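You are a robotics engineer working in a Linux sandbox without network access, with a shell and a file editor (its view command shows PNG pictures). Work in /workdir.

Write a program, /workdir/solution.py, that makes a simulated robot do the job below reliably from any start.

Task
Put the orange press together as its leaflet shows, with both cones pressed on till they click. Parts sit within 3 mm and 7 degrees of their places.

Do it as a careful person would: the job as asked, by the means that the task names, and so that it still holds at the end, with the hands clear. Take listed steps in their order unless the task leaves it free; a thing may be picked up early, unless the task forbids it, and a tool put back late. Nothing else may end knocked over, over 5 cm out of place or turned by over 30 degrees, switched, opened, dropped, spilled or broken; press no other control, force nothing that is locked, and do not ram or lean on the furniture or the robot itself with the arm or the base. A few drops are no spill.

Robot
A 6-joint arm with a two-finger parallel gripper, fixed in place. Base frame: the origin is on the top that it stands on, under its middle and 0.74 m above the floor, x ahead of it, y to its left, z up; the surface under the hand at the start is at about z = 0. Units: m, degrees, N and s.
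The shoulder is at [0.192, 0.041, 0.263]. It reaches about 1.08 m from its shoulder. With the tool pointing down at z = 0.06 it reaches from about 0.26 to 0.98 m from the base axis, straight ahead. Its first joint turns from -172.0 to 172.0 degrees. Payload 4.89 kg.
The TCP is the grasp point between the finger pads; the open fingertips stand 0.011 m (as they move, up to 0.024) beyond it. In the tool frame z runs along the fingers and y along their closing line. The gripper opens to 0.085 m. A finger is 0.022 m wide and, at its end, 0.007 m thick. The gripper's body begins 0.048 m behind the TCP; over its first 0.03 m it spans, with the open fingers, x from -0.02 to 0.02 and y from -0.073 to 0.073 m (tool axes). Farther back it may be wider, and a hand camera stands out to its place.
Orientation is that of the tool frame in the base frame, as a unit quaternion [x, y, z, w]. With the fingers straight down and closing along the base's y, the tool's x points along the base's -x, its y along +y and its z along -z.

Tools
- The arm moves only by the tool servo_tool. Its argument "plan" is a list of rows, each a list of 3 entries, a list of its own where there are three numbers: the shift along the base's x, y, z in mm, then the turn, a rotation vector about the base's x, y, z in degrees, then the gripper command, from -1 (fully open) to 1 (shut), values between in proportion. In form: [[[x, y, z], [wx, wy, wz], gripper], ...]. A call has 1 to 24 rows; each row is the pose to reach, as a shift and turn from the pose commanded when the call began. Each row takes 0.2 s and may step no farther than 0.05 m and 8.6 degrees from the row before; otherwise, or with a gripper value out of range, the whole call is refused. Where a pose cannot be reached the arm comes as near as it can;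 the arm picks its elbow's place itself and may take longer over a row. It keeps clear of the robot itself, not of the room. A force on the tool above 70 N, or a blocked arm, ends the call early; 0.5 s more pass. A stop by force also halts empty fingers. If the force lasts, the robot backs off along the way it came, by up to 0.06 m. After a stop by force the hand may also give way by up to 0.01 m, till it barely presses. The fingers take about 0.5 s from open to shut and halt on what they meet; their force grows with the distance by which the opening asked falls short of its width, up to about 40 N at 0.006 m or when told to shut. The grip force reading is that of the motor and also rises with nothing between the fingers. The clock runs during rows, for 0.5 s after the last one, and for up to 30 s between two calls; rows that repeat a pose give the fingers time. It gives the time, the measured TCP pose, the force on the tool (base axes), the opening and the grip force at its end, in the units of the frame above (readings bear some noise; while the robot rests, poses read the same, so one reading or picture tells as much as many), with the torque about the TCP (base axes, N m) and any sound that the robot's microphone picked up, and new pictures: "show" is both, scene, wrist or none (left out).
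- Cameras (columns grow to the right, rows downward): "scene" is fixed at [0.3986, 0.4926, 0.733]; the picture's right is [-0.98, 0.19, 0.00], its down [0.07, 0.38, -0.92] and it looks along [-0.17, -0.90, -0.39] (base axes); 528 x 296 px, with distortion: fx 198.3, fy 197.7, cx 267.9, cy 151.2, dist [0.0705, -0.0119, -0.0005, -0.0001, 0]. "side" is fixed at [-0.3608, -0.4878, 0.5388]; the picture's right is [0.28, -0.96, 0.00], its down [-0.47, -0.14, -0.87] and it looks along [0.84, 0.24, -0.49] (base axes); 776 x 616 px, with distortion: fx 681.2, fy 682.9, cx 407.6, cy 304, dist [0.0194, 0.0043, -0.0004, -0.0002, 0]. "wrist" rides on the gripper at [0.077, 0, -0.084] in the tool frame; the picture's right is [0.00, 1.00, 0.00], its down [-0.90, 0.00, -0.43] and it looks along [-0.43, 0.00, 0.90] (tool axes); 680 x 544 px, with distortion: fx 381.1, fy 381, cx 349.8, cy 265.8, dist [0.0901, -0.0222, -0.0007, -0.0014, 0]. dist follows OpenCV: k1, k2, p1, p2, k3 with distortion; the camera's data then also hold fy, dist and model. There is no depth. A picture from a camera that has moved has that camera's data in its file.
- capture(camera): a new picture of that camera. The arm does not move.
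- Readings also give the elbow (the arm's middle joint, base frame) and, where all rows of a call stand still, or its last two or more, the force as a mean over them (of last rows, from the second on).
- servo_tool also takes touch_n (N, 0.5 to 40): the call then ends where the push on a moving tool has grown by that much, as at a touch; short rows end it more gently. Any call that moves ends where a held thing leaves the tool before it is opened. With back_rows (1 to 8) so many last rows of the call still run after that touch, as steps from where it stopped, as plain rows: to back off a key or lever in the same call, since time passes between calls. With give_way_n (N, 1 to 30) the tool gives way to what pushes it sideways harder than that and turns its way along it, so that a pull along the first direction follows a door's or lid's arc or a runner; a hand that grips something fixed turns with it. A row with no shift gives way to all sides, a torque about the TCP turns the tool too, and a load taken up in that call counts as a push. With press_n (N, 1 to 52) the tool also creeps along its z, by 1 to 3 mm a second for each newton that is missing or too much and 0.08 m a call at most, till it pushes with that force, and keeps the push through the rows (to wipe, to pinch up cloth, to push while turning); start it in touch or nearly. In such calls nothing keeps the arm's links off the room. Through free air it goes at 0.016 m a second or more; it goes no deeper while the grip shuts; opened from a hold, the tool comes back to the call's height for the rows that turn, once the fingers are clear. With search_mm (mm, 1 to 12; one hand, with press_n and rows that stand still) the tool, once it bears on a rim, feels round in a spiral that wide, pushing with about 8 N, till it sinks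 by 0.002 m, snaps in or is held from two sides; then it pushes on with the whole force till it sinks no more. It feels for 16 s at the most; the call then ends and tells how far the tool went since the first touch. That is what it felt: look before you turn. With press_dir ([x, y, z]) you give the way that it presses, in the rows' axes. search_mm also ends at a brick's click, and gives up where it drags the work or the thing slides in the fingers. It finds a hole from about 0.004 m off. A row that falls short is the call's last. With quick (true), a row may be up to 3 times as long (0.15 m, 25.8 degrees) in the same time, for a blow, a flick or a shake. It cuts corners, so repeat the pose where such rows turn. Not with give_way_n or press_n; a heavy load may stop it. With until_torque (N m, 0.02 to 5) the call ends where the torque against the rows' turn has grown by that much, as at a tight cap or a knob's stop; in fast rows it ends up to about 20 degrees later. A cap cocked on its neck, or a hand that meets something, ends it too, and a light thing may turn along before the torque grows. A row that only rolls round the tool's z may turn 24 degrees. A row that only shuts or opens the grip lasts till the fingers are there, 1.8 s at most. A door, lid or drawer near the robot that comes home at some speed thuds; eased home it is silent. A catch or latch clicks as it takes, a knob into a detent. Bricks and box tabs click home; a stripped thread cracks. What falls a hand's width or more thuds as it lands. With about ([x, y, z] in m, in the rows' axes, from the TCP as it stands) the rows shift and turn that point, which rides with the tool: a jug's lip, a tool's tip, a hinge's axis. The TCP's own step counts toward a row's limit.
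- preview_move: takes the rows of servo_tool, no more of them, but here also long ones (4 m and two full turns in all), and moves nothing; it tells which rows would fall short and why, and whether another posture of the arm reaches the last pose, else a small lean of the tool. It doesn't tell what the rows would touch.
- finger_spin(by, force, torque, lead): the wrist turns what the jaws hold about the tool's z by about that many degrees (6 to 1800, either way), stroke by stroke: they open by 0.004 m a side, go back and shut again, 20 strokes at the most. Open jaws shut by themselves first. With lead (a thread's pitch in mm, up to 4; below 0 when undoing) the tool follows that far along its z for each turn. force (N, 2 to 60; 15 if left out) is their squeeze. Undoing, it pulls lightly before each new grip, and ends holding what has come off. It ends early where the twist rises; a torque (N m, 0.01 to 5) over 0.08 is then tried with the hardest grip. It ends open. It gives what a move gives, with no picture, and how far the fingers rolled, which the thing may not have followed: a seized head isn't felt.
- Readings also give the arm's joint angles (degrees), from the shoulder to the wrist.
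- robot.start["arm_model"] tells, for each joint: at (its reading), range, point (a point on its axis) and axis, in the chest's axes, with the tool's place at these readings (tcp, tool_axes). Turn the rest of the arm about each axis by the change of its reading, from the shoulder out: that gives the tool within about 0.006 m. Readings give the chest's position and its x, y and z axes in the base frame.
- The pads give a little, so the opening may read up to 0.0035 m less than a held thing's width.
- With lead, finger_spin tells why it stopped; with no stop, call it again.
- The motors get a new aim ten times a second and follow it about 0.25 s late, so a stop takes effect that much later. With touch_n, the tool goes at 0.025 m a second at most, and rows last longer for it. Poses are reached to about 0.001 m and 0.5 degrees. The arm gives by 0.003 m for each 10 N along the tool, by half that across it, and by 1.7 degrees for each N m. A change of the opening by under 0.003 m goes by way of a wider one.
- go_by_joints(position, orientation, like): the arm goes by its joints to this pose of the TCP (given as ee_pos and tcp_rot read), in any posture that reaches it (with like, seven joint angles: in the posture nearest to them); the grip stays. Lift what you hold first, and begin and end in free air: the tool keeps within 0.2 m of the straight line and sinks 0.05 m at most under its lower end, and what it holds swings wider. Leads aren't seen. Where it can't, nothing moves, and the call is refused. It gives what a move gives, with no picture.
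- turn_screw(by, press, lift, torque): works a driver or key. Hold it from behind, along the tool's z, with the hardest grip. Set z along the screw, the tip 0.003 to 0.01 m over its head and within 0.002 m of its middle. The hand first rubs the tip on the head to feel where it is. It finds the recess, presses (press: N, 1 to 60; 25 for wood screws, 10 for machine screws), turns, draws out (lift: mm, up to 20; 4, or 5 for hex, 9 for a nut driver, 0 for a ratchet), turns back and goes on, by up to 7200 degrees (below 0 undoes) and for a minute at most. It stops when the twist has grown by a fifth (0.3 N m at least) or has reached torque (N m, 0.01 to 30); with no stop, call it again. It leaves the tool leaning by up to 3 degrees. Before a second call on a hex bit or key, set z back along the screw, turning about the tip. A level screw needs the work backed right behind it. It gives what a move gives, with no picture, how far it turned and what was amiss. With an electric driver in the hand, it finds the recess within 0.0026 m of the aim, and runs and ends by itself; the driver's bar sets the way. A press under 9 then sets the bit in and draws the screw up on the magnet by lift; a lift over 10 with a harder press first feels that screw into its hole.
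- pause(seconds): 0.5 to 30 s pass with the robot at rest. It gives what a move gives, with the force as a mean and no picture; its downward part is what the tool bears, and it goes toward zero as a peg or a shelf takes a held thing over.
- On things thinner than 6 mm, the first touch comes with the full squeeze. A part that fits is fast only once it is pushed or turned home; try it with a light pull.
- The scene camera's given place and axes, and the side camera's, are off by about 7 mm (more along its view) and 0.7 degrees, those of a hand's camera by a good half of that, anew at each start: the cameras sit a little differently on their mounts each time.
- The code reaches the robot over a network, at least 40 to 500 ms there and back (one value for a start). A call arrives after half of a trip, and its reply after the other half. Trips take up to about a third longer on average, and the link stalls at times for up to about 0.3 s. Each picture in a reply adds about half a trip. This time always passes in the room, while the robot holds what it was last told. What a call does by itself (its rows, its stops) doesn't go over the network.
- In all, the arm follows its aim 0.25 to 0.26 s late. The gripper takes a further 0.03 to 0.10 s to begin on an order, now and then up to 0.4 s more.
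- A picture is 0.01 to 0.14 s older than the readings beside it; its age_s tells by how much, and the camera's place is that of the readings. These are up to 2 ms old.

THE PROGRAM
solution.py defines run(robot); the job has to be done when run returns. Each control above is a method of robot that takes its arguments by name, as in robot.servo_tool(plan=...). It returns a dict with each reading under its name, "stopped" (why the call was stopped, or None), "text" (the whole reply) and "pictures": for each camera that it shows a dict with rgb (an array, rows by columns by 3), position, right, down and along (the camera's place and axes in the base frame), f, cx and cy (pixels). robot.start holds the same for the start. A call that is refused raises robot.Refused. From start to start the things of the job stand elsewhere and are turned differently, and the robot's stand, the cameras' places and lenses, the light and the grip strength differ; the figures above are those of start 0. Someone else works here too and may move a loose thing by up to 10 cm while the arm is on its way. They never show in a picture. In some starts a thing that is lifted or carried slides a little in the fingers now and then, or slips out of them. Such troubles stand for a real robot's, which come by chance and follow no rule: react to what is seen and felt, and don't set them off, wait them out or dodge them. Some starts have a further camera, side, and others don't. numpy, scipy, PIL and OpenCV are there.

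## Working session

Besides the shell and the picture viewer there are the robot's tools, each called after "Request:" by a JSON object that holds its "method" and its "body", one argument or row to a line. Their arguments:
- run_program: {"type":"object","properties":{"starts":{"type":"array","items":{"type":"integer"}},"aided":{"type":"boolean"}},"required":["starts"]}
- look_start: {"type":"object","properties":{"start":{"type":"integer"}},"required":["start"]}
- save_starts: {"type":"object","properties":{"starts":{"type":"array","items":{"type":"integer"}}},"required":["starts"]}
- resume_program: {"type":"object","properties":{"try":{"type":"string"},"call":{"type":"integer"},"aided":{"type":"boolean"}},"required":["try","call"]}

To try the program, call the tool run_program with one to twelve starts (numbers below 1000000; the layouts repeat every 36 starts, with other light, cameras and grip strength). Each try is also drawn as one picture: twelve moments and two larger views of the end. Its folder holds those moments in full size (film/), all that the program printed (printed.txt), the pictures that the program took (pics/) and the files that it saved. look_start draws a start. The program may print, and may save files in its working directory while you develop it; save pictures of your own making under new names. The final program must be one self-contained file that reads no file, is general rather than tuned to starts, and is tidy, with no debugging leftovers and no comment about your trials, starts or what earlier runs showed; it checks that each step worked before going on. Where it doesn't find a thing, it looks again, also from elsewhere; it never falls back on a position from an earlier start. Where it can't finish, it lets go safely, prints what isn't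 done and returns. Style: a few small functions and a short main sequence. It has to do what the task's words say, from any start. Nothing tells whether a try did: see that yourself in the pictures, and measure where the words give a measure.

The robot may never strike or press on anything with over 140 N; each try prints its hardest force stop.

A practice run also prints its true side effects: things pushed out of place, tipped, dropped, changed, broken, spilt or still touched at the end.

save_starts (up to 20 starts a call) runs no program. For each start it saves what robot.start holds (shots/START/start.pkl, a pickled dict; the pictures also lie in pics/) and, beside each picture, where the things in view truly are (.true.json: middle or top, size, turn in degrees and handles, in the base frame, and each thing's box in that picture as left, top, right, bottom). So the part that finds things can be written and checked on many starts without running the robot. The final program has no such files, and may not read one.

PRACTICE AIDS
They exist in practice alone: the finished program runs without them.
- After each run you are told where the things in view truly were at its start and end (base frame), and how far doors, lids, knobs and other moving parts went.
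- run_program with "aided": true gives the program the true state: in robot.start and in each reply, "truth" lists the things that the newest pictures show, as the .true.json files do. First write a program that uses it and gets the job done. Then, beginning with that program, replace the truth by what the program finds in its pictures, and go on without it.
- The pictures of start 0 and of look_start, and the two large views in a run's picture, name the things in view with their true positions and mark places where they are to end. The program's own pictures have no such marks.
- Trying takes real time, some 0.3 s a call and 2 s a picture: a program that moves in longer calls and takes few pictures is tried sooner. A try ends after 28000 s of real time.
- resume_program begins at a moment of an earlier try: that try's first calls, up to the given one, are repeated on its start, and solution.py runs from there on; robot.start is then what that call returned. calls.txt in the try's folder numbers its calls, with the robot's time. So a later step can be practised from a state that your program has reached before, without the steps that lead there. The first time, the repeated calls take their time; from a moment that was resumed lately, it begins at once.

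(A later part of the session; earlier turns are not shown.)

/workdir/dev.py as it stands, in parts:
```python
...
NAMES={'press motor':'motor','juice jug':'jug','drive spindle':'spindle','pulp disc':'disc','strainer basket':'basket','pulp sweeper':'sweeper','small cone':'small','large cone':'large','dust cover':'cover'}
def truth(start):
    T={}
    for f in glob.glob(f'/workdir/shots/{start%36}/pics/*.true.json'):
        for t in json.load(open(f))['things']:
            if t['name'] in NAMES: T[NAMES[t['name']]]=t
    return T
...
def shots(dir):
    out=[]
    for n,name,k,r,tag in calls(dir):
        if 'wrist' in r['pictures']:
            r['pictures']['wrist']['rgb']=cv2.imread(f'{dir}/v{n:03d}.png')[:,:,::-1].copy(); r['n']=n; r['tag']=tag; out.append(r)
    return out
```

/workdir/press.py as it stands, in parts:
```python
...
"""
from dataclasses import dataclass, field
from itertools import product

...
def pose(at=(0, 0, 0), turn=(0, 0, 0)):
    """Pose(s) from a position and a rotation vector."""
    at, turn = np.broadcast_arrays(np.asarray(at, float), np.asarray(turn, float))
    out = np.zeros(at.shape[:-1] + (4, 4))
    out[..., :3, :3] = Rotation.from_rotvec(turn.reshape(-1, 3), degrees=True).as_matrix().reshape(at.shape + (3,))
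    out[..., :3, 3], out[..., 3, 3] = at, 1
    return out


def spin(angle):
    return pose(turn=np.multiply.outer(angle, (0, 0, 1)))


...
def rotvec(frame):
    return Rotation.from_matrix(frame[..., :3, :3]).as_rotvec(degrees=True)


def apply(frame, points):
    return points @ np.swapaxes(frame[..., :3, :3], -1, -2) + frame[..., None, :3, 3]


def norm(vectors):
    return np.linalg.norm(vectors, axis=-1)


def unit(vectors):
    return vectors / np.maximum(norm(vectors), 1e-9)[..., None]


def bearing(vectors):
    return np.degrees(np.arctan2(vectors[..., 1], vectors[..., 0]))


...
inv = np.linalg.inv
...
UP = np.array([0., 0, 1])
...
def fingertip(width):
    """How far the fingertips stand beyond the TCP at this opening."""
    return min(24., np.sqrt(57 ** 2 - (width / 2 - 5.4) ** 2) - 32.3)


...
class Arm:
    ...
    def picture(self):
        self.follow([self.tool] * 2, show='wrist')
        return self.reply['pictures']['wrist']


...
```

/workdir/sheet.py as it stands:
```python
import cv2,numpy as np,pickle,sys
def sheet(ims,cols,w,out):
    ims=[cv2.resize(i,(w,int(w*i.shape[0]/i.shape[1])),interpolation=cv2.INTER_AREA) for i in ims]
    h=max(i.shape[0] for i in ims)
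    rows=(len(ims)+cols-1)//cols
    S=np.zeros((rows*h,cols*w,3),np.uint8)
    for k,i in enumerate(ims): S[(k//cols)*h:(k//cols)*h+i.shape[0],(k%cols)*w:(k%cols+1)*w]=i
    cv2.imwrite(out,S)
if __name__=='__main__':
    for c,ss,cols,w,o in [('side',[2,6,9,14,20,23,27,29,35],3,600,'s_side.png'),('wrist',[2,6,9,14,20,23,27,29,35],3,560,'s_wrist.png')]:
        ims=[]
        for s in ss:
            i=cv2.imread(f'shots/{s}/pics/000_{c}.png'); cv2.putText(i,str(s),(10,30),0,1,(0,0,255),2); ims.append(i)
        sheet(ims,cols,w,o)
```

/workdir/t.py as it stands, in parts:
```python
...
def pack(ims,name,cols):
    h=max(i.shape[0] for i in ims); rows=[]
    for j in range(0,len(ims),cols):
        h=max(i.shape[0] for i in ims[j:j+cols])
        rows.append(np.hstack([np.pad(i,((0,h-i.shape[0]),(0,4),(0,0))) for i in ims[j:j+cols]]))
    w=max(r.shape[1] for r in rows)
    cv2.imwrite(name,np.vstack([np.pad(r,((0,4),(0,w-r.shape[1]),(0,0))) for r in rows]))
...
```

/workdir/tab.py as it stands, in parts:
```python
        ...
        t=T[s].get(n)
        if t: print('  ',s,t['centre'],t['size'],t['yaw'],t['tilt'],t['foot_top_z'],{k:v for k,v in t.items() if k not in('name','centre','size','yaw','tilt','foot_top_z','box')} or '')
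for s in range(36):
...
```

View /workdir/a.png

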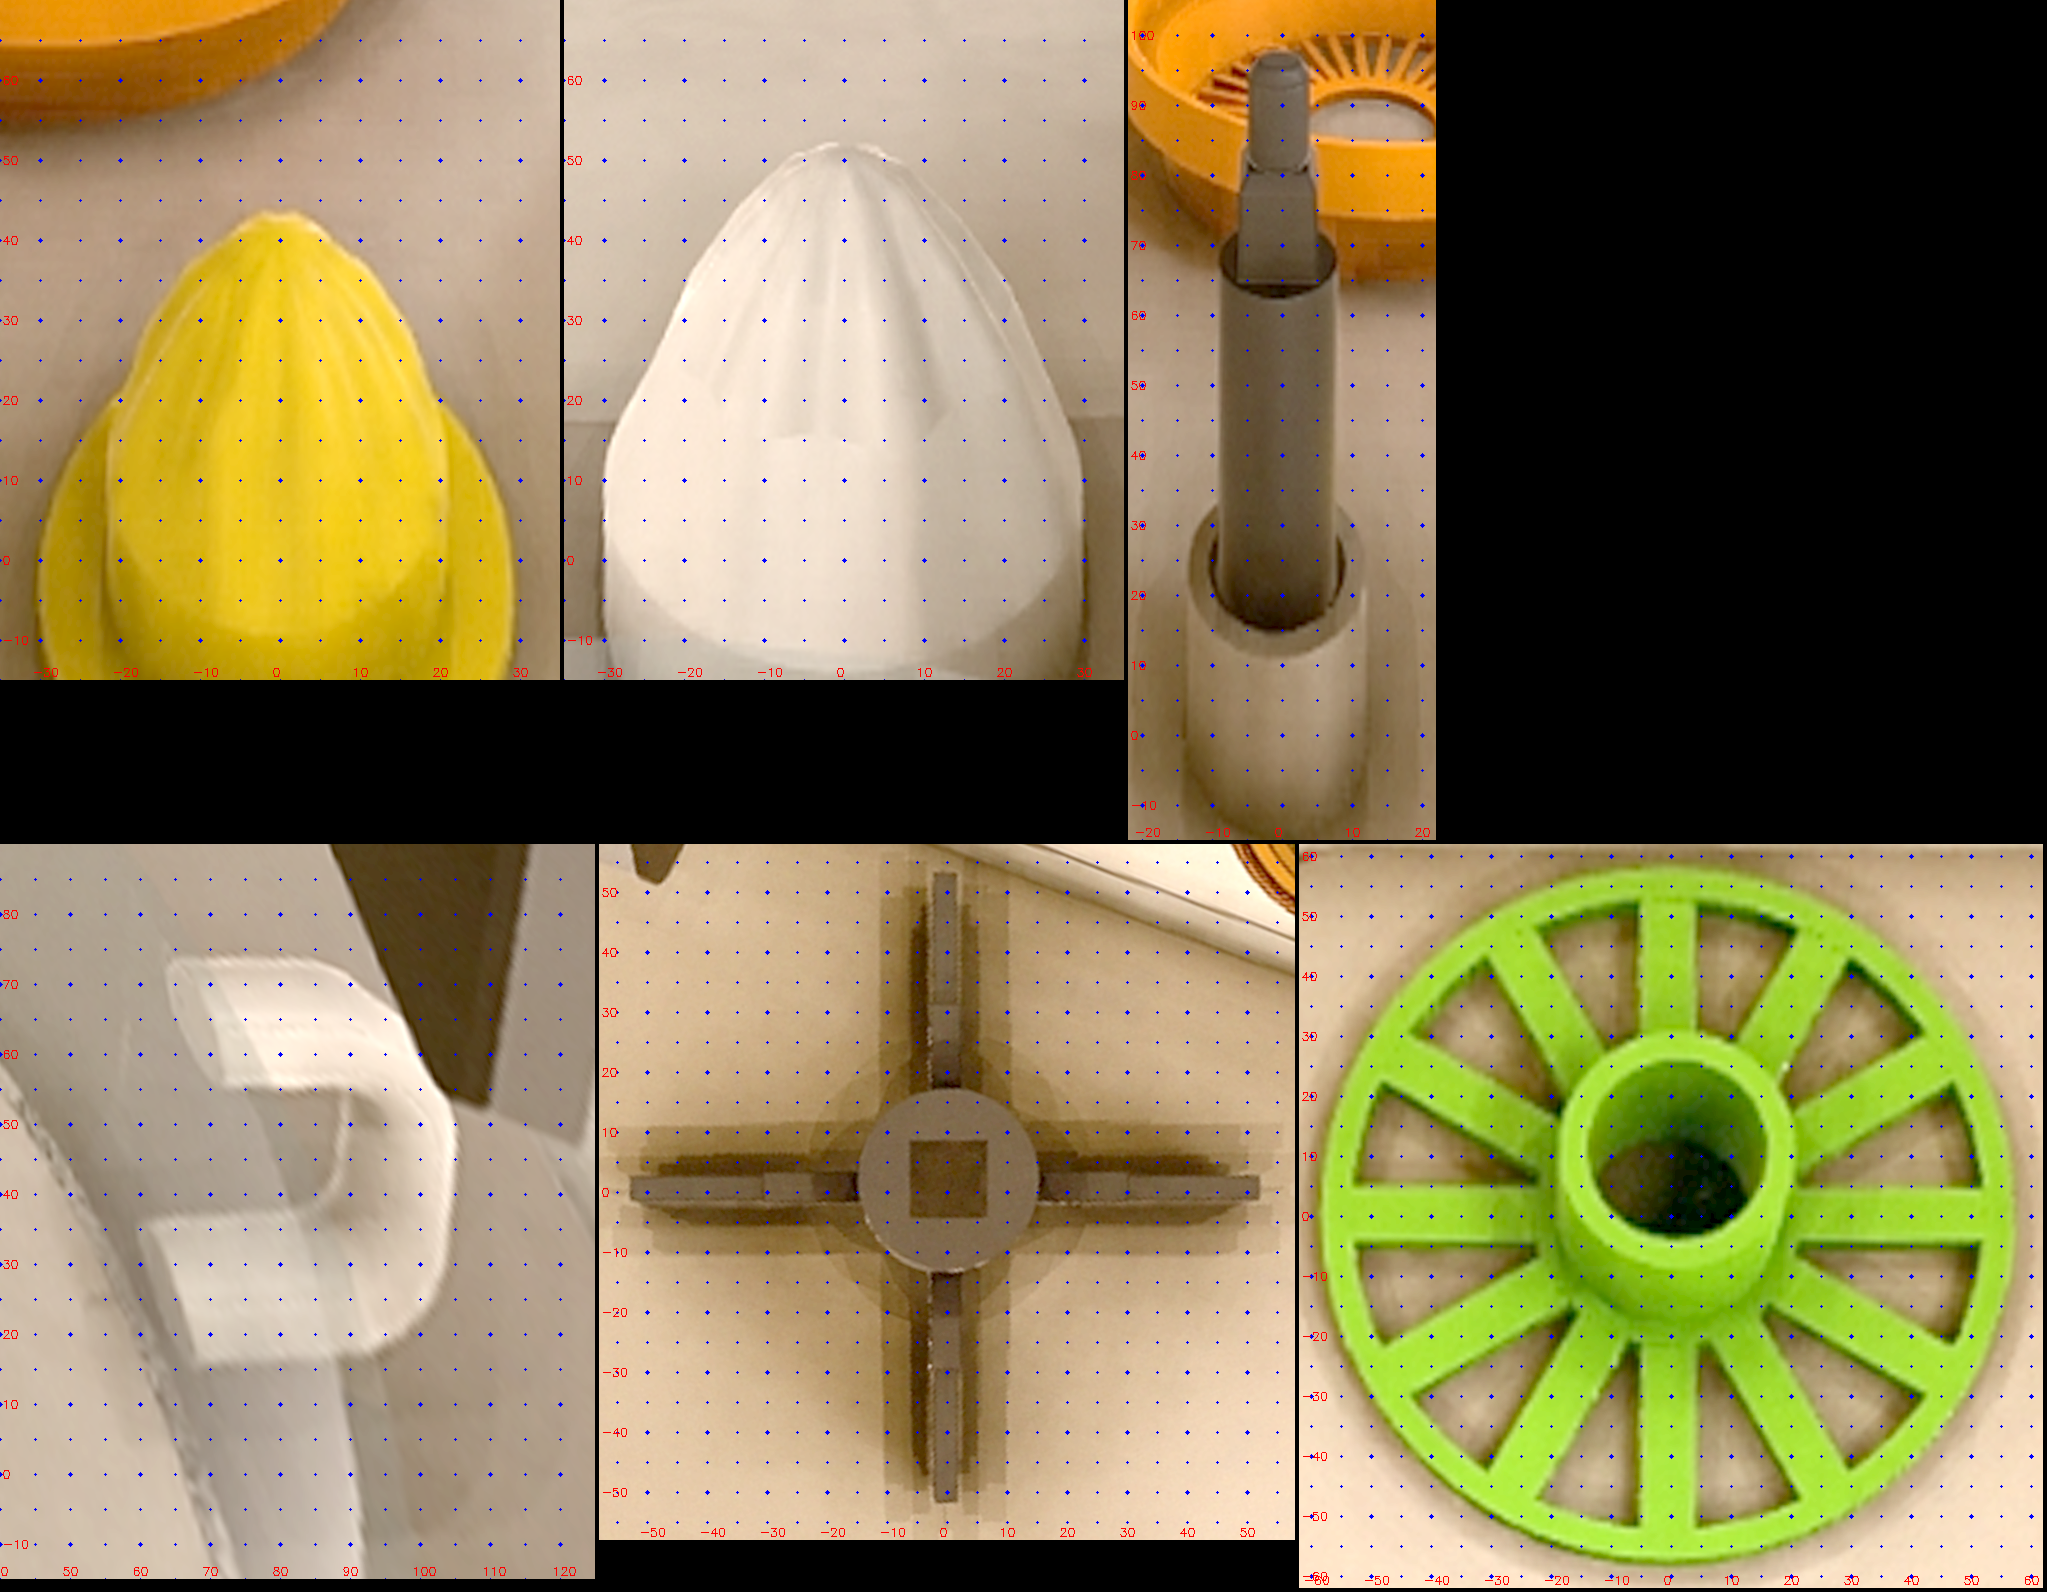

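```bash
cd /workdir && cat > src/c_shape.py <<'E'


# ---------------------------------------------------------------- shapes

SMOOTH, CREASE, GLASS = range(3)


class Shape:
    """Edge samples (point, tangent, the normals of the two faces), their kinds, and the solids that hide them."""

    def __init__(self, edges, kinds, sections=(), boxes=()):
        self.edges, self.kinds, self.sections, self.boxes = edges, kinds, list(sections), list(boxes)

    def __add__(self, other):
        return Shape(np.vstack([self.edges, other.edges]), np.r_[self.kinds, other.kinds],
                     self.sections + other.sections, self.boxes + other.boxes)

    def moved(self, frame):
        edges = self.edges @ frame[:3, :3].T
        edges[:, 0] += frame[:3, 3]
        return Shape(edges, self.kinds, [s + (0, frame[2, 3]) for s in self.sections],
                     [(frame @ centre, half) for centre, half in self.boxes])

    def ring_of(self, count):
        return reduce(add, [self.moved(spin(360 * k / count)) for k in range(count)])

    @cached_property
    def section(self):
        cut = np.zeros((1000, 320), np.uint8)
        for outline in self.sections:
            cv2.fillPoly(cut, [np.round(4 * outline).astype(np.int32)], 1)
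        return cv2.erode(np.pad(cut[1:-1], ((1, 1), (0, 0))), np.ones((5, 5), np.uint8))

    def hides(self, points, eye):
        rays = unit(eye - points)
        steps = np.arange(1.5, 170, 1.3, dtype=np.float32)
        x, y, z = points.T[..., None].astype(np.float32) + rays.T[..., None].astype(np.float32) * steps
        hit = cv2.remap(self.section, 4 * np.sqrt(x * x + y * y), 4 * z, cv2.INTER_NEAREST).any(1)
        for centre, half in self.boxes:
            start, way = apply(inv(centre), points), rays @ centre[:3, :3] + 1e-9
            a, b = (half - 0.3 - start) / way, (0.3 - half - start) / way
            hit |= np.maximum(np.minimum(a, b).max(1), 0) < np.maximum(a, b).min(1)
        return hit

    def outline(self, eye):
        """The edges seen from the eye: points, outward normals of their sight planes, weights, and which are glass."""
        rays = eye - self.edges[:, 0]
        one, two = np.einsum('nk,nfk->fn', rays, self.edges[:, 2:])
        keep = (one * two < 0) | (self.kinds == GLASS) | ((self.kinds == CREASE) & (one > 0))
        (points, tangents, *faces), kinds, rays = self.edges[keep].transpose(1, 0, 2), self.kinds[keep], unit(rays[keep])
        across = np.cross(tangents, rays)
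        outward = np.cross(rays, np.cross(sum(faces), rays))
        normals = np.where((kinds == SMOOTH)[:, None], outward, across * np.sign((across * outward).sum(1) + 1e-9)[:, None])
        weights = np.where((one * two < 0)[keep], 1, 0.4) * norm(across)
        seen = ~self.hides(points, eye)
        return points[seen], unit(normals[seen]), weights[seen], kinds[seen] == GLASS


def lathe(*profile, glass=False):
    """A body of revolution from its (radius, height) corners, listed up the outside."""
    corners = np.array(profile, float)
    ways = unit(np.diff(corners, axis=0))
    faces = np.c_[ways[:, 1], 0 * ways[:, 0], -ways[:, 0]]
    edges, kinds = [], []

    def sweep(samples, count, kind):
        turns = spin(np.arange(count) * 360 / count)[:, :3, :3]
        edges.append(np.einsum('aij,snj->sani', turns, np.array(samples, float)).reshape(-1, 4, 3))
        kinds.append(np.full(len(edges[-1]), kind))

    for (r, z), before, after in zip(corners[1:], faces, faces[1:]):
        kind = SMOOTH if before @ after > 0.88 else GLASS if glass else CREASE
        sweep([[(r, 0, z), (0, 1, 0), before, after]], int(np.clip(2.5 * r, 16, 90)), kind)
    for a, b, way, face in zip(corners, corners[1:], ways, faces):
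        if abs(way[1]) > 0.05:
            count = int(norm(b - a) / 2.5) + 1
            sides = [spin(angle)[:3, :3] @ face for angle in (-3, 3)]
            sweep([[(r, 0, z), (way[0], 0, way[1]), *sides] for r, z in np.linspace(a, b, 2 * count + 1)[1::2]], 60, SMOOTH)
    return Shape(np.vstack(edges), np.concatenate(kinds), [] if glass else [corners])


def bar(x0, x1, half_width, z0, z1):
    """A box along x."""
    centre, half = np.array([x0 + x1, 0, z0 + z1]) / 2, np.array([x1 - x0, 2 * half_width, z1 - z0]) / 2
    edges = []
    for axis, s, t in product(range(3), (-1, 1), (-1, 1)):
        along, one, two = np.roll(np.eye(3), -axis, 0) * [[1], [s], [t]]
        for k in np.linspace(-1, 1, 2 * round(half[axis] / 1.25) + 1)[1::2]:
            edges.append([centre + half * (k * along + one + two), along, one, two])
    return Shape(np.array(edges), np.full(len(edges), CREASE), boxes=[(pose(centre), half)] * int(z1 > z0))


def pipe(radius, *path):
    """A round bar through (x, z) points."""
    pieces = []
    for a, b in zip(np.array(path, float), np.array(path[1:], float)):
        straight = lathe((radius, 0), (radius, norm(b - a)), glass=True)
        pieces.append(straight.moved(pose((a[0], 0, a[1]), (0, 90 - bearing(b - a), 0))))
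    return reduce(add, pieces)
E
cat > src/d_parts.py <<'E'


# ---------------------------------------------------------------- the parts

@dataclass
class Part:
    name: str
    shape: Shape
    colour: str
    radius: float
    height: float
    seat: float                 # height of its underside in the finished press
    period: float = 0           # the turn after which it looks the same; 0 if it is round


MOTOR = Part('motor', lathe((0, 0), (71, 0), (71, 6), (69, 6), (68, 62), (63, 68), (56, 68), (56, 80), (0, 80))
             + bar(-6, 6, 6, 80, 80) + bar(55, 65, 9, 68, 78), 'dark', 71, 80, 0, 360)
JUG = Part('jug', lathe((60, 0), (60, 14), (17.5, 14), (17.5, 44), (13, 44), (13, 66), (9.5, 66), (9.5, 0))
           + lathe((60, 0), (62, 0), (70, 72), (67, 72), (60, 14), glass=True)
           + pipe(6, (68, 64), (86, 64), (95, 58), (98, 48), (98, 38), (95, 30), (86, 26), (66, 26)),
           'white', 72, 72, 68, 360)
SPINDLE = Part('spindle', lathe((0, 12), (8.25, 12), (8.25, 68), (4, 68), (4, 93), (2.5, 96), (0, 96))
               + bar(-5.5, 5.5, 5.5, 68, 80) + bar(-5.5, 5.5, 5.5, 2, 12), 'dark', 13, 96, 68, 90)
HOLDER = lathe((12.5, 0), (12.5, 24), (9.5, 24), (9.5, 0))
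DISC = Part('pulp disc', lathe((52, 0), (57, 0), (57, 3), (52, 3), (52, 0))
            + lathe((18, 0), (18, 21), (14, 21), (14, 0)) + bar(17, 53, 4.5, 0, 3).ring_of(12), 'green', 57, 21, 112, 30)
BASKET = Part('basket', lathe((52, 0), (55, 0), (62, 25), (72.5, 25), (72.5, 39), (69.5, 39), (69.5, 28), (60, 28), (52, 3))
              + lathe((27, 3), (19.6, 3), (19.6, 0), (27, 0)), 'orange', 73, 39, 117)
SWEEPER = Part('sweeper', lathe((0, 10), (14, 10), (14, 26), (0, 26)) + bar(-6, 6, 6, 26, 26)
               + (bar(13, 30, 2.2, 10, 14) + bar(30, 52, 2, 0, 14)).ring_of(4), 'dark', 52, 26, 124, 90)
SMALL = Part('small cone', lathe((0, 0), (28.5, 0), (28.5, 2), (21, 2), (21, 10), (18, 21), (14.5, 29), (9, 36), (3, 41), (0, 41)),
             'yellow', 29, 41, 151)
LARGE = Part('large cone', lathe((0, 0), (28.7, 0), (28.7, 10), (24, 22), (19, 33), (12, 43), (4, 50), (0, 51)),
             'white', 29, 51, 154)
COVER = Part('cover', lathe((0, 69), (12.5, 69), (12.5, 87), (10.5, 89), (0, 89))
             + lathe((60, 0), (68, 0), (67, 30), (45, 69), (13, 69), glass=True), 'orange', 68, 89, 144)
PARTS = [JUG, SPINDLE, DISC, BASKET, SWEEPER, SMALL, LARGE, COVER]
E
cat > src/e_view.py <<'E'


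# ---------------------------------------------------------------- pictures

def sample(image, pixels):
    flat = pixels.reshape(-1, 2).astype(np.float32)
    padded = np.pad(flat, ((0, -len(flat) % 512), (0, 0))).reshape(-1, 512, 2)
    values = cv2.remap(image, padded, None, cv2.INTER_LINEAR)
    return values.reshape((-1,) + image.shape[2:])[:len(flat)].reshape(pixels.shape[:-1] + image.shape[2:])


def blur(image, sigma):
    return cv2.GaussianBlur(image, (0, 0), sigma)


class View:
    """An undistorted wrist picture. lens is the camera's error: shift (3), turn (3) and focal length in per cent."""

    def __init__(self, picture, tool, width, lens):
        self.tool, self.lens, self.fields = tool, lens, {}
        axes = Rotation.from_matrix(np.array([picture['right'], picture['down'], picture['along']]).T)
        self.mount = pose(1000 * np.array(picture['position']), axes.as_rotvec(degrees=True))
        self.focal = np.array([picture['f'], picture.get('fy', picture['f'])])
        self.centre = np.array([picture['cx'], picture['cy']])
        matrix = np.vstack([np.c_[np.diag(self.focal), self.centre], UP])
        rgb = np.asarray(picture['rgb'], np.float32)
        maps = cv2.initUndistortRectifyMap(matrix, np.array(picture['dist'], float), None, matrix, rgb.shape[1::-1], cv2.CV_32F)
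        rgb = cv2.remap(rgb, *maps, cv2.INTER_CUBIC, borderMode=cv2.BORDER_REPLICATE)
        self.free = cv2.remap(np.ones(rgb.shape[:2], np.float32), *maps, cv2.INTER_NEAREST)
        self.mask_hand(width)
        self.free = cv2.erode(self.free, np.ones((7, 7), np.uint8), borderValue=0)
        grey = np.median(rgb[self.free > 0], axis=0) + 1
        self.image = blur(np.log(np.maximum(rgb, 0) / grey + 0.12).astype(np.float32), 0.7)

    def mask_hand(self, width):
        tip, side = fingertip(width), width / 2
        blocks = [[(side, tip), (side + 7.5, tip), (side + 8, tip - 20), (side, tip - 38), (side + 14, tip - 38)],
                  [(side - 3, tip - 38), (side + 17, tip - 38), (72, -55), (5, -55)], [(0, -46), (72, -55), (0, -55)]]
        for (block, half), sign in product(zip(blocks, (11.5, 18, 20)), (-1, 1)):
            corners = np.array([(x, sign * y, z) for y, z in block for x in (-half, half)])
            hull = cv2.convexHull(self.project(apply(self.tool, corners)).astype(np.int32))
            cv2.fillConvexPoly(self.free, hull, 0)

    def camera(self, lens=None):
        lens = self.lens if lens is None else lens
        return self.mount @ pose(lens[:3], lens[3:6])

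    def project(self, points, frame=np.eye(4), lens=None):
        lens = self.lens if lens is None else lens
        seen = apply(inv(self.camera(lens)) @ frame, points)
        return seen[..., :2] / np.maximum(seen[..., 2:], 1) * self.focal * (1 + lens[6] / 100) + self.centre

    def edges(self, shape, frame, blockers=()):
        """The shape's visible edges: points in its frame, normals in the picture, weights, and which are glass."""
        local = inv(frame) @ self.camera()
        points, normals, weights, glass = shape.outline(local[:3, 3])
        keep = sample(self.free, self.project(points, frame)) > 0.99
        for other, place in blockers:
            keep &= ~other.hides(apply(inv(place) @ frame, points), (inv(place) @ self.camera())[:3, 3])
        return points[keep], unit(normals[keep] @ local[:3, :2]), weights[keep], glass[keep]

    def field(self, sigma):
        """Edge directions as doubled-angle vectors, spread over sigma pixels."""
        if 0 not in self.fields:
            dx, dy = (cv2.Sobel(self.image, -1, *order) / 8 for order in ((1, 0), (0, 1)))
            tensor = blur(np.dstack([(dx * dx - dy * dy).mean(2), 2 * (dx * dy).mean(2)]), 0.8)
            strength, angle = np.sqrt(norm(tensor)), np.arctan2(tensor[..., 1], tensor[..., 0]) / 2
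            ridge = cv2.Canny(*[(strength * 1e4 * f(angle)).astype(np.int16) for f in (np.cos, np.sin)], 40, 60, L2gradient=True)
            self.fields[0] = unit(tensor) * ((ridge > 0) * self.free * strength / (strength + 0.015))[..., None]
        if sigma not in self.fields:
            spread = blur(self.fields[0], sigma) * 2.5 * sigma
            self.fields[sigma] = (spread / np.maximum(norm(spread), 1)[..., None]).astype(np.float32)
        return self.fields[sigma]

    def match(self, pixels, normals, sigma):
        """How well edges with these normals lie at these pixels, from -1 to 1."""
        x, y = np.moveaxis(normals, -1, 0)
        values = sample(self.field(sigma), pixels)
        return values[..., 0] * (x * x - y * y) + values[..., 1] * 2 * x * y

    def nearest_edges(self, pixels, normals, reach):
        """Offsets along the normals to the best edges within reach, and their strengths."""
        along = np.arange(-reach - 1, reach + 1.1, 0.5)
        line = pixels[:, None] + along[:, None] * normals[:, None]
        profile = sum(sample(self.image, line + k * normals[:, None, ::-1] * (1, -1)) for k in (-1, 0, 1)) / 3
        slope = norm(profile[:, 2:] - profile[:, :-2])
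        a, b, c = slope[:, :-2], slope[:, 1:-1], slope[:, 2:]
        peaks = b * ((b >= a) & (b > c))
        best = np.arange(len(b)), np.argmax(np.sqrt(peaks) * np.exp(-(along[2:-2] / reach) ** 2), 1)
        fine = np.clip((a - c)[best] / np.minimum((a - 2 * b + c)[best], -1e-9), -1, 1)
        return along[2:-2][best[1]] + fine / 4, peaks[best]
E
cat > src/f_fit.py <<'E'


# ---------------------------------------------------------------- fitting shapes to pictures

def nudged(frame, pivot, change):
    return pivot @ pose(change[..., :3], change[..., 3:6]) @ inv(pivot) @ frame


def search(shape, views, frame, pivot, spread, blockers=(), sigmas=(6, 4, 4, 2.5, 2.5, 1.5)):
    """A shrinking random search for the pose at which the shape's edges match best."""
    random = np.random.default_rng(0)
    mean, scatter = np.zeros(6), np.diag(np.square(spread))
    for sigma in sigmas:
        edges = [(view, *view.edges(shape, nudged(frame, pivot, mean), blockers)) for view in views]
        for _ in range(2):
            changes = np.vstack([mean, random.multivariate_normal(mean, scatter, 300)])
            frames, score, total = nudged(frame, pivot, changes), 0, 1
            for view, points, normals, weights, _ in edges:
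                some = random.permutation(len(points))[:150]
                if len(some):
                    score = score + view.match(view.project(points[some], frames), normals[some], sigma) @ weights[some]
                    total += weights[some].sum()
            score = score / total - 0.004 * norm(changes / np.maximum(spread, 1e-6)) ** 2
            best = changes[np.argsort(-score)[:25]]
            mean, scatter = best[:12].mean(0), 0.75 * np.cov(best.T) + 0.25 * scatter
    return nudged(frame, pivot, mean)


def refine(shape, views, frame, pivot, spread, blockers=(), start=None, lens_spread=np.zeros(7), reaches=(4, 3, 2, 2)):
    """Least squares on the edges, tied to frame by spread; with lens_spread it also corrects the views' lens."""
    lens, scale = views[0].lens, np.r_[spread, lens_spread]
    loose = np.flatnonzero(scale)
    first = np.eye(4) if start is None else inv(pivot) @ start @ inv(frame) @ pivot
    values = np.r_[first[:3, 3], rotvec(first), lens]
    for reach in reaches:
        now, pairs = nudged(frame, pivot, values), []
        for view in views:
            points, normals, weights, _ = view.edges(shape, now, blockers)
            if len(points):
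                pixels = view.project(points, now)
                offsets, strengths = view.nearest_edges(pixels, normals, reach)
                pairs.append((view, points, normals, pixels + offsets[:, None] * normals, weights * strengths / (strengths + 0.06)))
        if not pairs:
            break

        def misses(v):
            at = nudged(frame, pivot, v)
            return np.concatenate([((view.project(p, at, v[6:]) - q) * n).sum(1) for view, p, n, q, _ in pairs])

        for _ in range(3):
            miss = misses(values)
            slopes = np.array([misses(values + 0.01 * np.eye(13)[k]) - miss for k in loose]) * 100
            trust = np.concatenate([pair[-1] for pair in pairs]) / (1 + (miss * 4 / reach) ** 2) * 0.5
            tie = scale[loose] ** -2.
            values[loose] -= np.linalg.solve((slopes * trust) @ slopes.T + np.diag(tie), slopes @ (trust * miss) + tie * values[loose])
        lens[:] = values[6:]
    return nudged(frame, pivot, values)


def agreement(shape, views, frame, blockers=()):
    """The share of the shape's visible edges that the pictures show."""
    found, total = 0, 10
    for view in views:
        points, normals, weights, _ = view.edges(shape, frame, blockers)
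        if len(points):
            found += np.clip(view.match(view.project(points, frame), normals, 1), 0, None) @ weights
            total += weights.sum()
    return found / total
E
sed -i 's/^from dataclasses import dataclass, field/from dataclasses import dataclass\nfrom functools import cached_property, reduce/; s/^from itertools import product/from itertools import product\nfrom operator import add/; /^from scipy.optimize/d' src/a_head.py
cat > build.sh <<'E'
#!/bin/bash
cd /workdir && cat src/*.py > press.py
E
chmod +x build.sh; ./build.sh
cat > dv.py <<'E'
from press import *
import dev, time, pickle, os
from sheet import sheet
np.set_printoptions(suppress=True,precision=2,linewidth=200)
P=dict(motor=MOTOR,jug=JUG,spindle=SPINDLE,disc=DISC,basket=BASKET,sweeper=SWEEPER,small=SMALL,large=LARGE,cover=COVER)
STARTS=[0,2,4,5,9,14,18,20,23,27,29,35]
def mkview(r,lens):
    class R: start=r
    a=Arm(R); v=View(r['pictures']['wrist'],a.tool,a.width,lens); v.tag=r['tag']; v.n=r['n']; v.truth={dev.NAMES[t['name']]:t for t in r.get('truth',[]) if t['name'] in dev.NAMES}; v.width=a.width
    return v
def load(s,tags=None,lens=None):
    if lens is None:
        f=f'data/{s}/lens.npy'; lens=np.load(f) if os.path.exists(f) else np.zeros(7)
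    return [mkview(r,lens) for r in dev.shots(f'data/{s}' if isinstance(s,int) else s) if tags is None or r['tag'] in tags]
def tpose(n,t):
    c=1000*np.array(t['centre']); c[2]-=P[n].height/2
    if t['tilt']==0: c[2]=1000*t['foot_top_z'][0]
    F=pose(c)@spin(t['yaw'])
    return F@pose((-18,0,0)) if n=='jug' else F
def show(v): return np.clip(((np.exp(v.image)-0.12).clip(0)*0.5)**0.7*255,0,255).astype(np.uint8)[:,:,::-1].copy()
def overlay(v,shape,F,blockers=(),size=480,pad=15,box=None):
    pts,nr,w,g=v.edges(shape,F,blockers); uv=v.project(pts,F)
    if len(uv)==0: return cv2.resize(show(v),(size,size))
    c=(uv.max(0)+uv.min(0))/2; h=(uv.max(0)-uv.min(0)).max()/2+pad
    if box is not None: c,h=np.array(box[:2]),box[2]
    k=size/(2*h); M=np.array([[k,0,size/2-k*c[0]],[0,k,size/2-k*c[1]]])
    im=show(v); im[v.free<0.5]//=2
    im=cv2.warpAffine(im,M,(size,size),flags=cv2.INTER_CUBIC)
    for p,ww in zip(uv,w):
        q=(p-c)*k+size/2; cv2.circle(im,(int(q[0]*16),int(q[1]*16)),18,(255,0,0) if ww>0.41 else (255,255,0),-1,cv2.LINE_AA,4)
    return im
E
cat > t2.py <<'E'
from dv import *
for s in STARTS:
    V=load(s,['motor'],np.zeros(7)); t=time.time()
    F0=tpose('motor',V[0].truth['motor']); piv=pose(F0[:3,3])
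    F=refine(MOTOR.shape,V,F0,piv,[5,5,0,0,0,5],lens_spread=[4,4,10,.5,.5,.5,1],reaches=(14,14,10,8,6,4,3,2,2))
    print(s,V[0].lens,(F-F0)[:3,3],rotvec(F@inv(F0))[2].round(1),round(agreement(MOTOR.shape,V,F),2),round(time.time()-t,1))
    np.save(f'data/{s}/lens.npy',V[0].lens)
    if s==0: ims=[overlay(v,MOTOR.shape,F,size=600) for v in V[:2]]+[overlay(V[0],MOTOR.shape,F,size=600,box=(340,272,340))]
sheet(ims,3,600,'a.png')
E
python3 t2.py
```

```text
0 [-3.17 -1.94 -3.36  0.05 -0.12 -0.13 -0.35] [-0.25  0.08  0.  ] 0.3 0.51 0.9
2 [-3.66 -1.87 -1.09 -0.31 -0.06 -0.1  -0.52] [-0.71 -0.32  0.  ] 0.8 0.49 1.1
4 [ 2.31  2.91  0.21  0.04  0.64  0.19 -0.86] [0.25 0.54 0.  ] 0.3 0.5 1.1
5 [-0.03 -2.7   6.71  0.06  0.05  0.   -0.42] [ 0.43 -0.18  0.  ] -0.2 0.51 0.9
9 [ 2.39  0.71  7.67  0.24 -0.16  0.02 -0.26] [-0.24 -0.71  0.  ] 0.8 0.52 0.9
14 [-0.18  1.15  1.78 -0.1   0.08 -0.14 -0.21] [-0.15  0.07  0.  ] 0.8 0.49 1.2
18 [ 2.41  3.47  0.99  0.18 -0.02  0.05 -0.46] [-0.57 -0.07  0.  ] 0.5 0.5 1.1
20 [ 0.85 -3.9  -3.46 -0.18 -0.23 -0.16 -0.35] [ 0.86 -0.23  0.  ] 1.4 0.48 1.2
23 [ 0.87  0.2   7.76  0.19  0.37 -0.13 -0.56] [ 0.55 -0.51  0.  ] 0.6 0.51 1.1
27 [-2.23  1.82 -4.8  -0.21  0.34  0.08 -0.39] [-0.63 -0.25  0.  ] 1.3 0.52 0.9
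29 [-4.07  1.43 -1.61  0.12 -0.08  0.08 -0.12] [-0.15  0.05  0.  ] 0.2 0.51 0.9
35 [ 0.73  2.43  4.01 -0.04  0.04 -0.05 -0.03] [-0.49 -0.66  0.  ] 0.8 0.51 1.0
```

View /workdir/a.png

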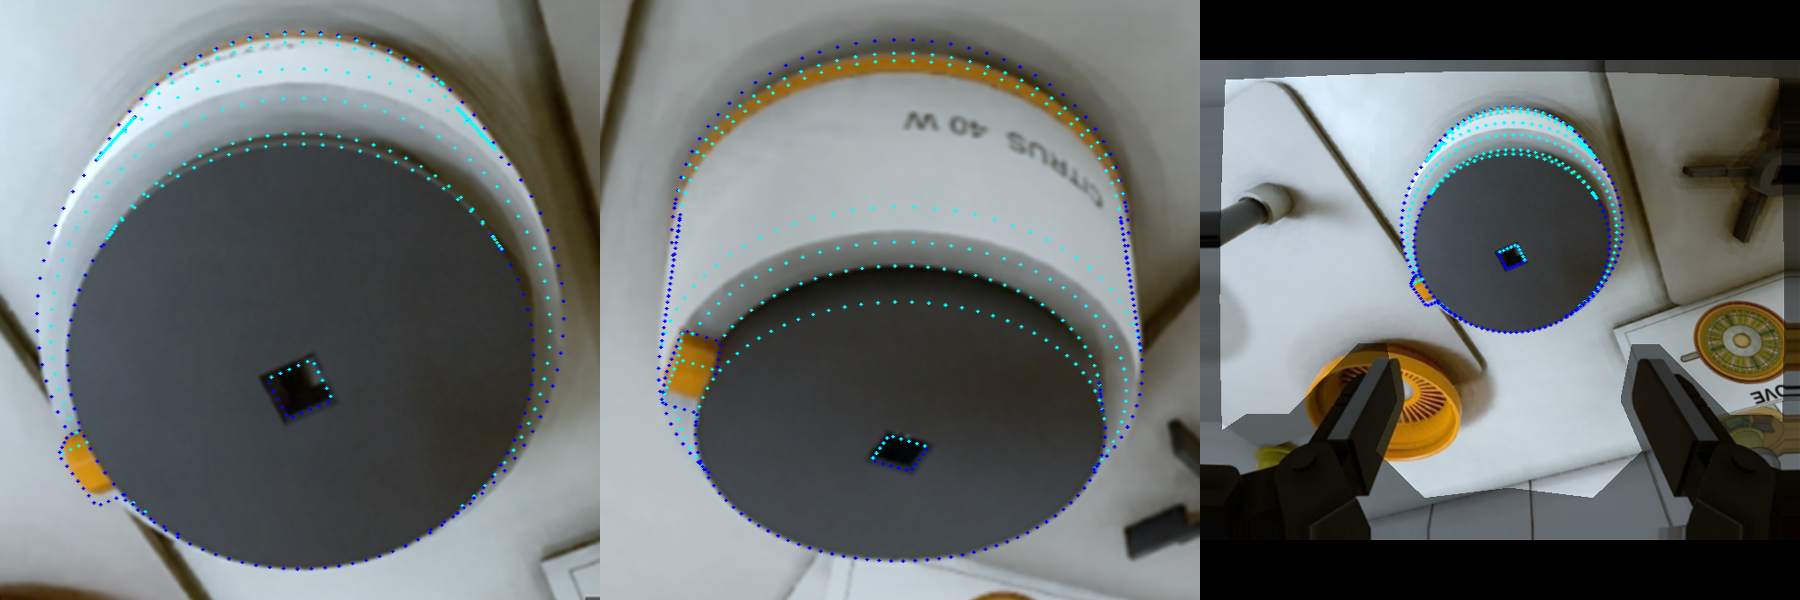

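```bash
cd /workdir && cat > t3.py <<'E'
from dv import *
import sys
out={}
for s in STARTS:
    V=load(s,set(P))
    for n,p in P.items():
        W=[v for v in V if v.tag==n]; T=W[-1].truth[n]
        if W[0].truth[n]['centre']!=T['centre']: W=W[1:]
        F0=tpose(n,T); piv=pose(apply(F0,np.array([[0,0,p.height/2]]))[0]); t=T['tilt']
        sh=p.shape if n!='spindle' else p.shape+HOLDER
        if t: F=search(sh,W,F0,piv,[3,3,3,8,8,2]); F=refine(sh,W,F0,piv,[5,5,5,10,10,3],start=F)
        else: F=refine(sh,W,F0,piv,[.5,.5,.02,.02,.02,.5])
        out[s,n]=(F,t,[v.n for v in W])
pickle.dump(out,open('fits.pkl','wb'))
E
time python3 t3.py; cat > hough.py <<'E'
from dv import *
import sys
fits=pickle.load(open('fits.pkl','rb')); names=sys.argv[1:]; H={}
a=np.radians(np.arange(0,360,7.5)+2)
for s in STARTS:
    V={v.n:v for v in load(s,set(names))}
    for n in names:
        F,t,ns=fits[s,n]
        if t: continue
        p=P[n]; r=np.arange(2,p.radius+5,.33); z=np.arange(p.height+5,-4,-.33)
        for k in ns:
            v=V[k]; eye=(inv(F)@v.camera())[:3,3]; R=(inv(F)@v.camera())[:3,:2]
            gx,gy=(cv2.Sobel(v.image,-1,*o)/8 for o in((1,0),(0,1)))
            ten=np.dstack([(gx*gx-gy*gy).mean(2),2*(gx*gy).mean(2)]); st=np.sqrt(norm(ten)); D=(unit(ten)*(st/(st+0.08))[...,None]).astype(np.float32)
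            for b in a:
                X=np.stack(np.broadcast_arrays(r[None]*np.cos(b),r[None]*np.sin(b),z[:,None]),-1)
                m=unit(np.cross([-np.sin(b),np.cos(b),0],eye-X[::20,::20])@R).astype(np.float32); m=cv2.resize(m,X.shape[1::-1])
                d=sample(D,v.project(X,F))
                H[n]=H.get(n,0)+np.clip(d[...,0]*(m[...,0]**2-m[...,1]**2)+d[...,1]*2*m[...,0]*m[...,1],0,None)
ims=[]
for n in names:
    p=P[n]; h=H[n]; h=h-cv2.GaussianBlur(h,(0,0),12)*.8; h=cv2.resize(np.clip(h/h.max(),0,1)**.8*255,None,fx=2.64,fy=2.64,interpolation=cv2.INTER_CUBIC).clip(0,255).astype(np.uint8)
    im=cv2.cvtColor(h,cv2.COLOR_GRAY2BGR); px=lambda r,z:(int((r-2+.165)*8),int((p.height+5-z+.165)*8))
    for r in range(5,int(p.radius+5),5):
        if r%10==0: cv2.putText(im,str(r),(px(r,0)[0]-8,im.shape[0]-3),0,.4,(0,255,255))
        for z in range(0,int(p.height+5),5): cv2.circle(im,px(r,z),2 if r%10==0 and z%10==0 else 1,(255,100,0),-1)
    for z in range(0,int(p.height+5),10): cv2.putText(im,str(z),(1,px(0,z)[1]+4),0,.4,(0,255,255))
    for c in p.shape.sections: cv2.polylines(im,[np.array([px(*q) for q in c])],False,(0,0,200))
    ims.append(im)
from t import pack
pack(ims,'a.png',3)
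E
time python3 hough.py motor jug cover basket disc small
```

```text
real	0m47.526s
user	0m44.811s
sys	0m6.406s

real	1m16.405s
user	1m16.476s
sys	0m2.170s
```

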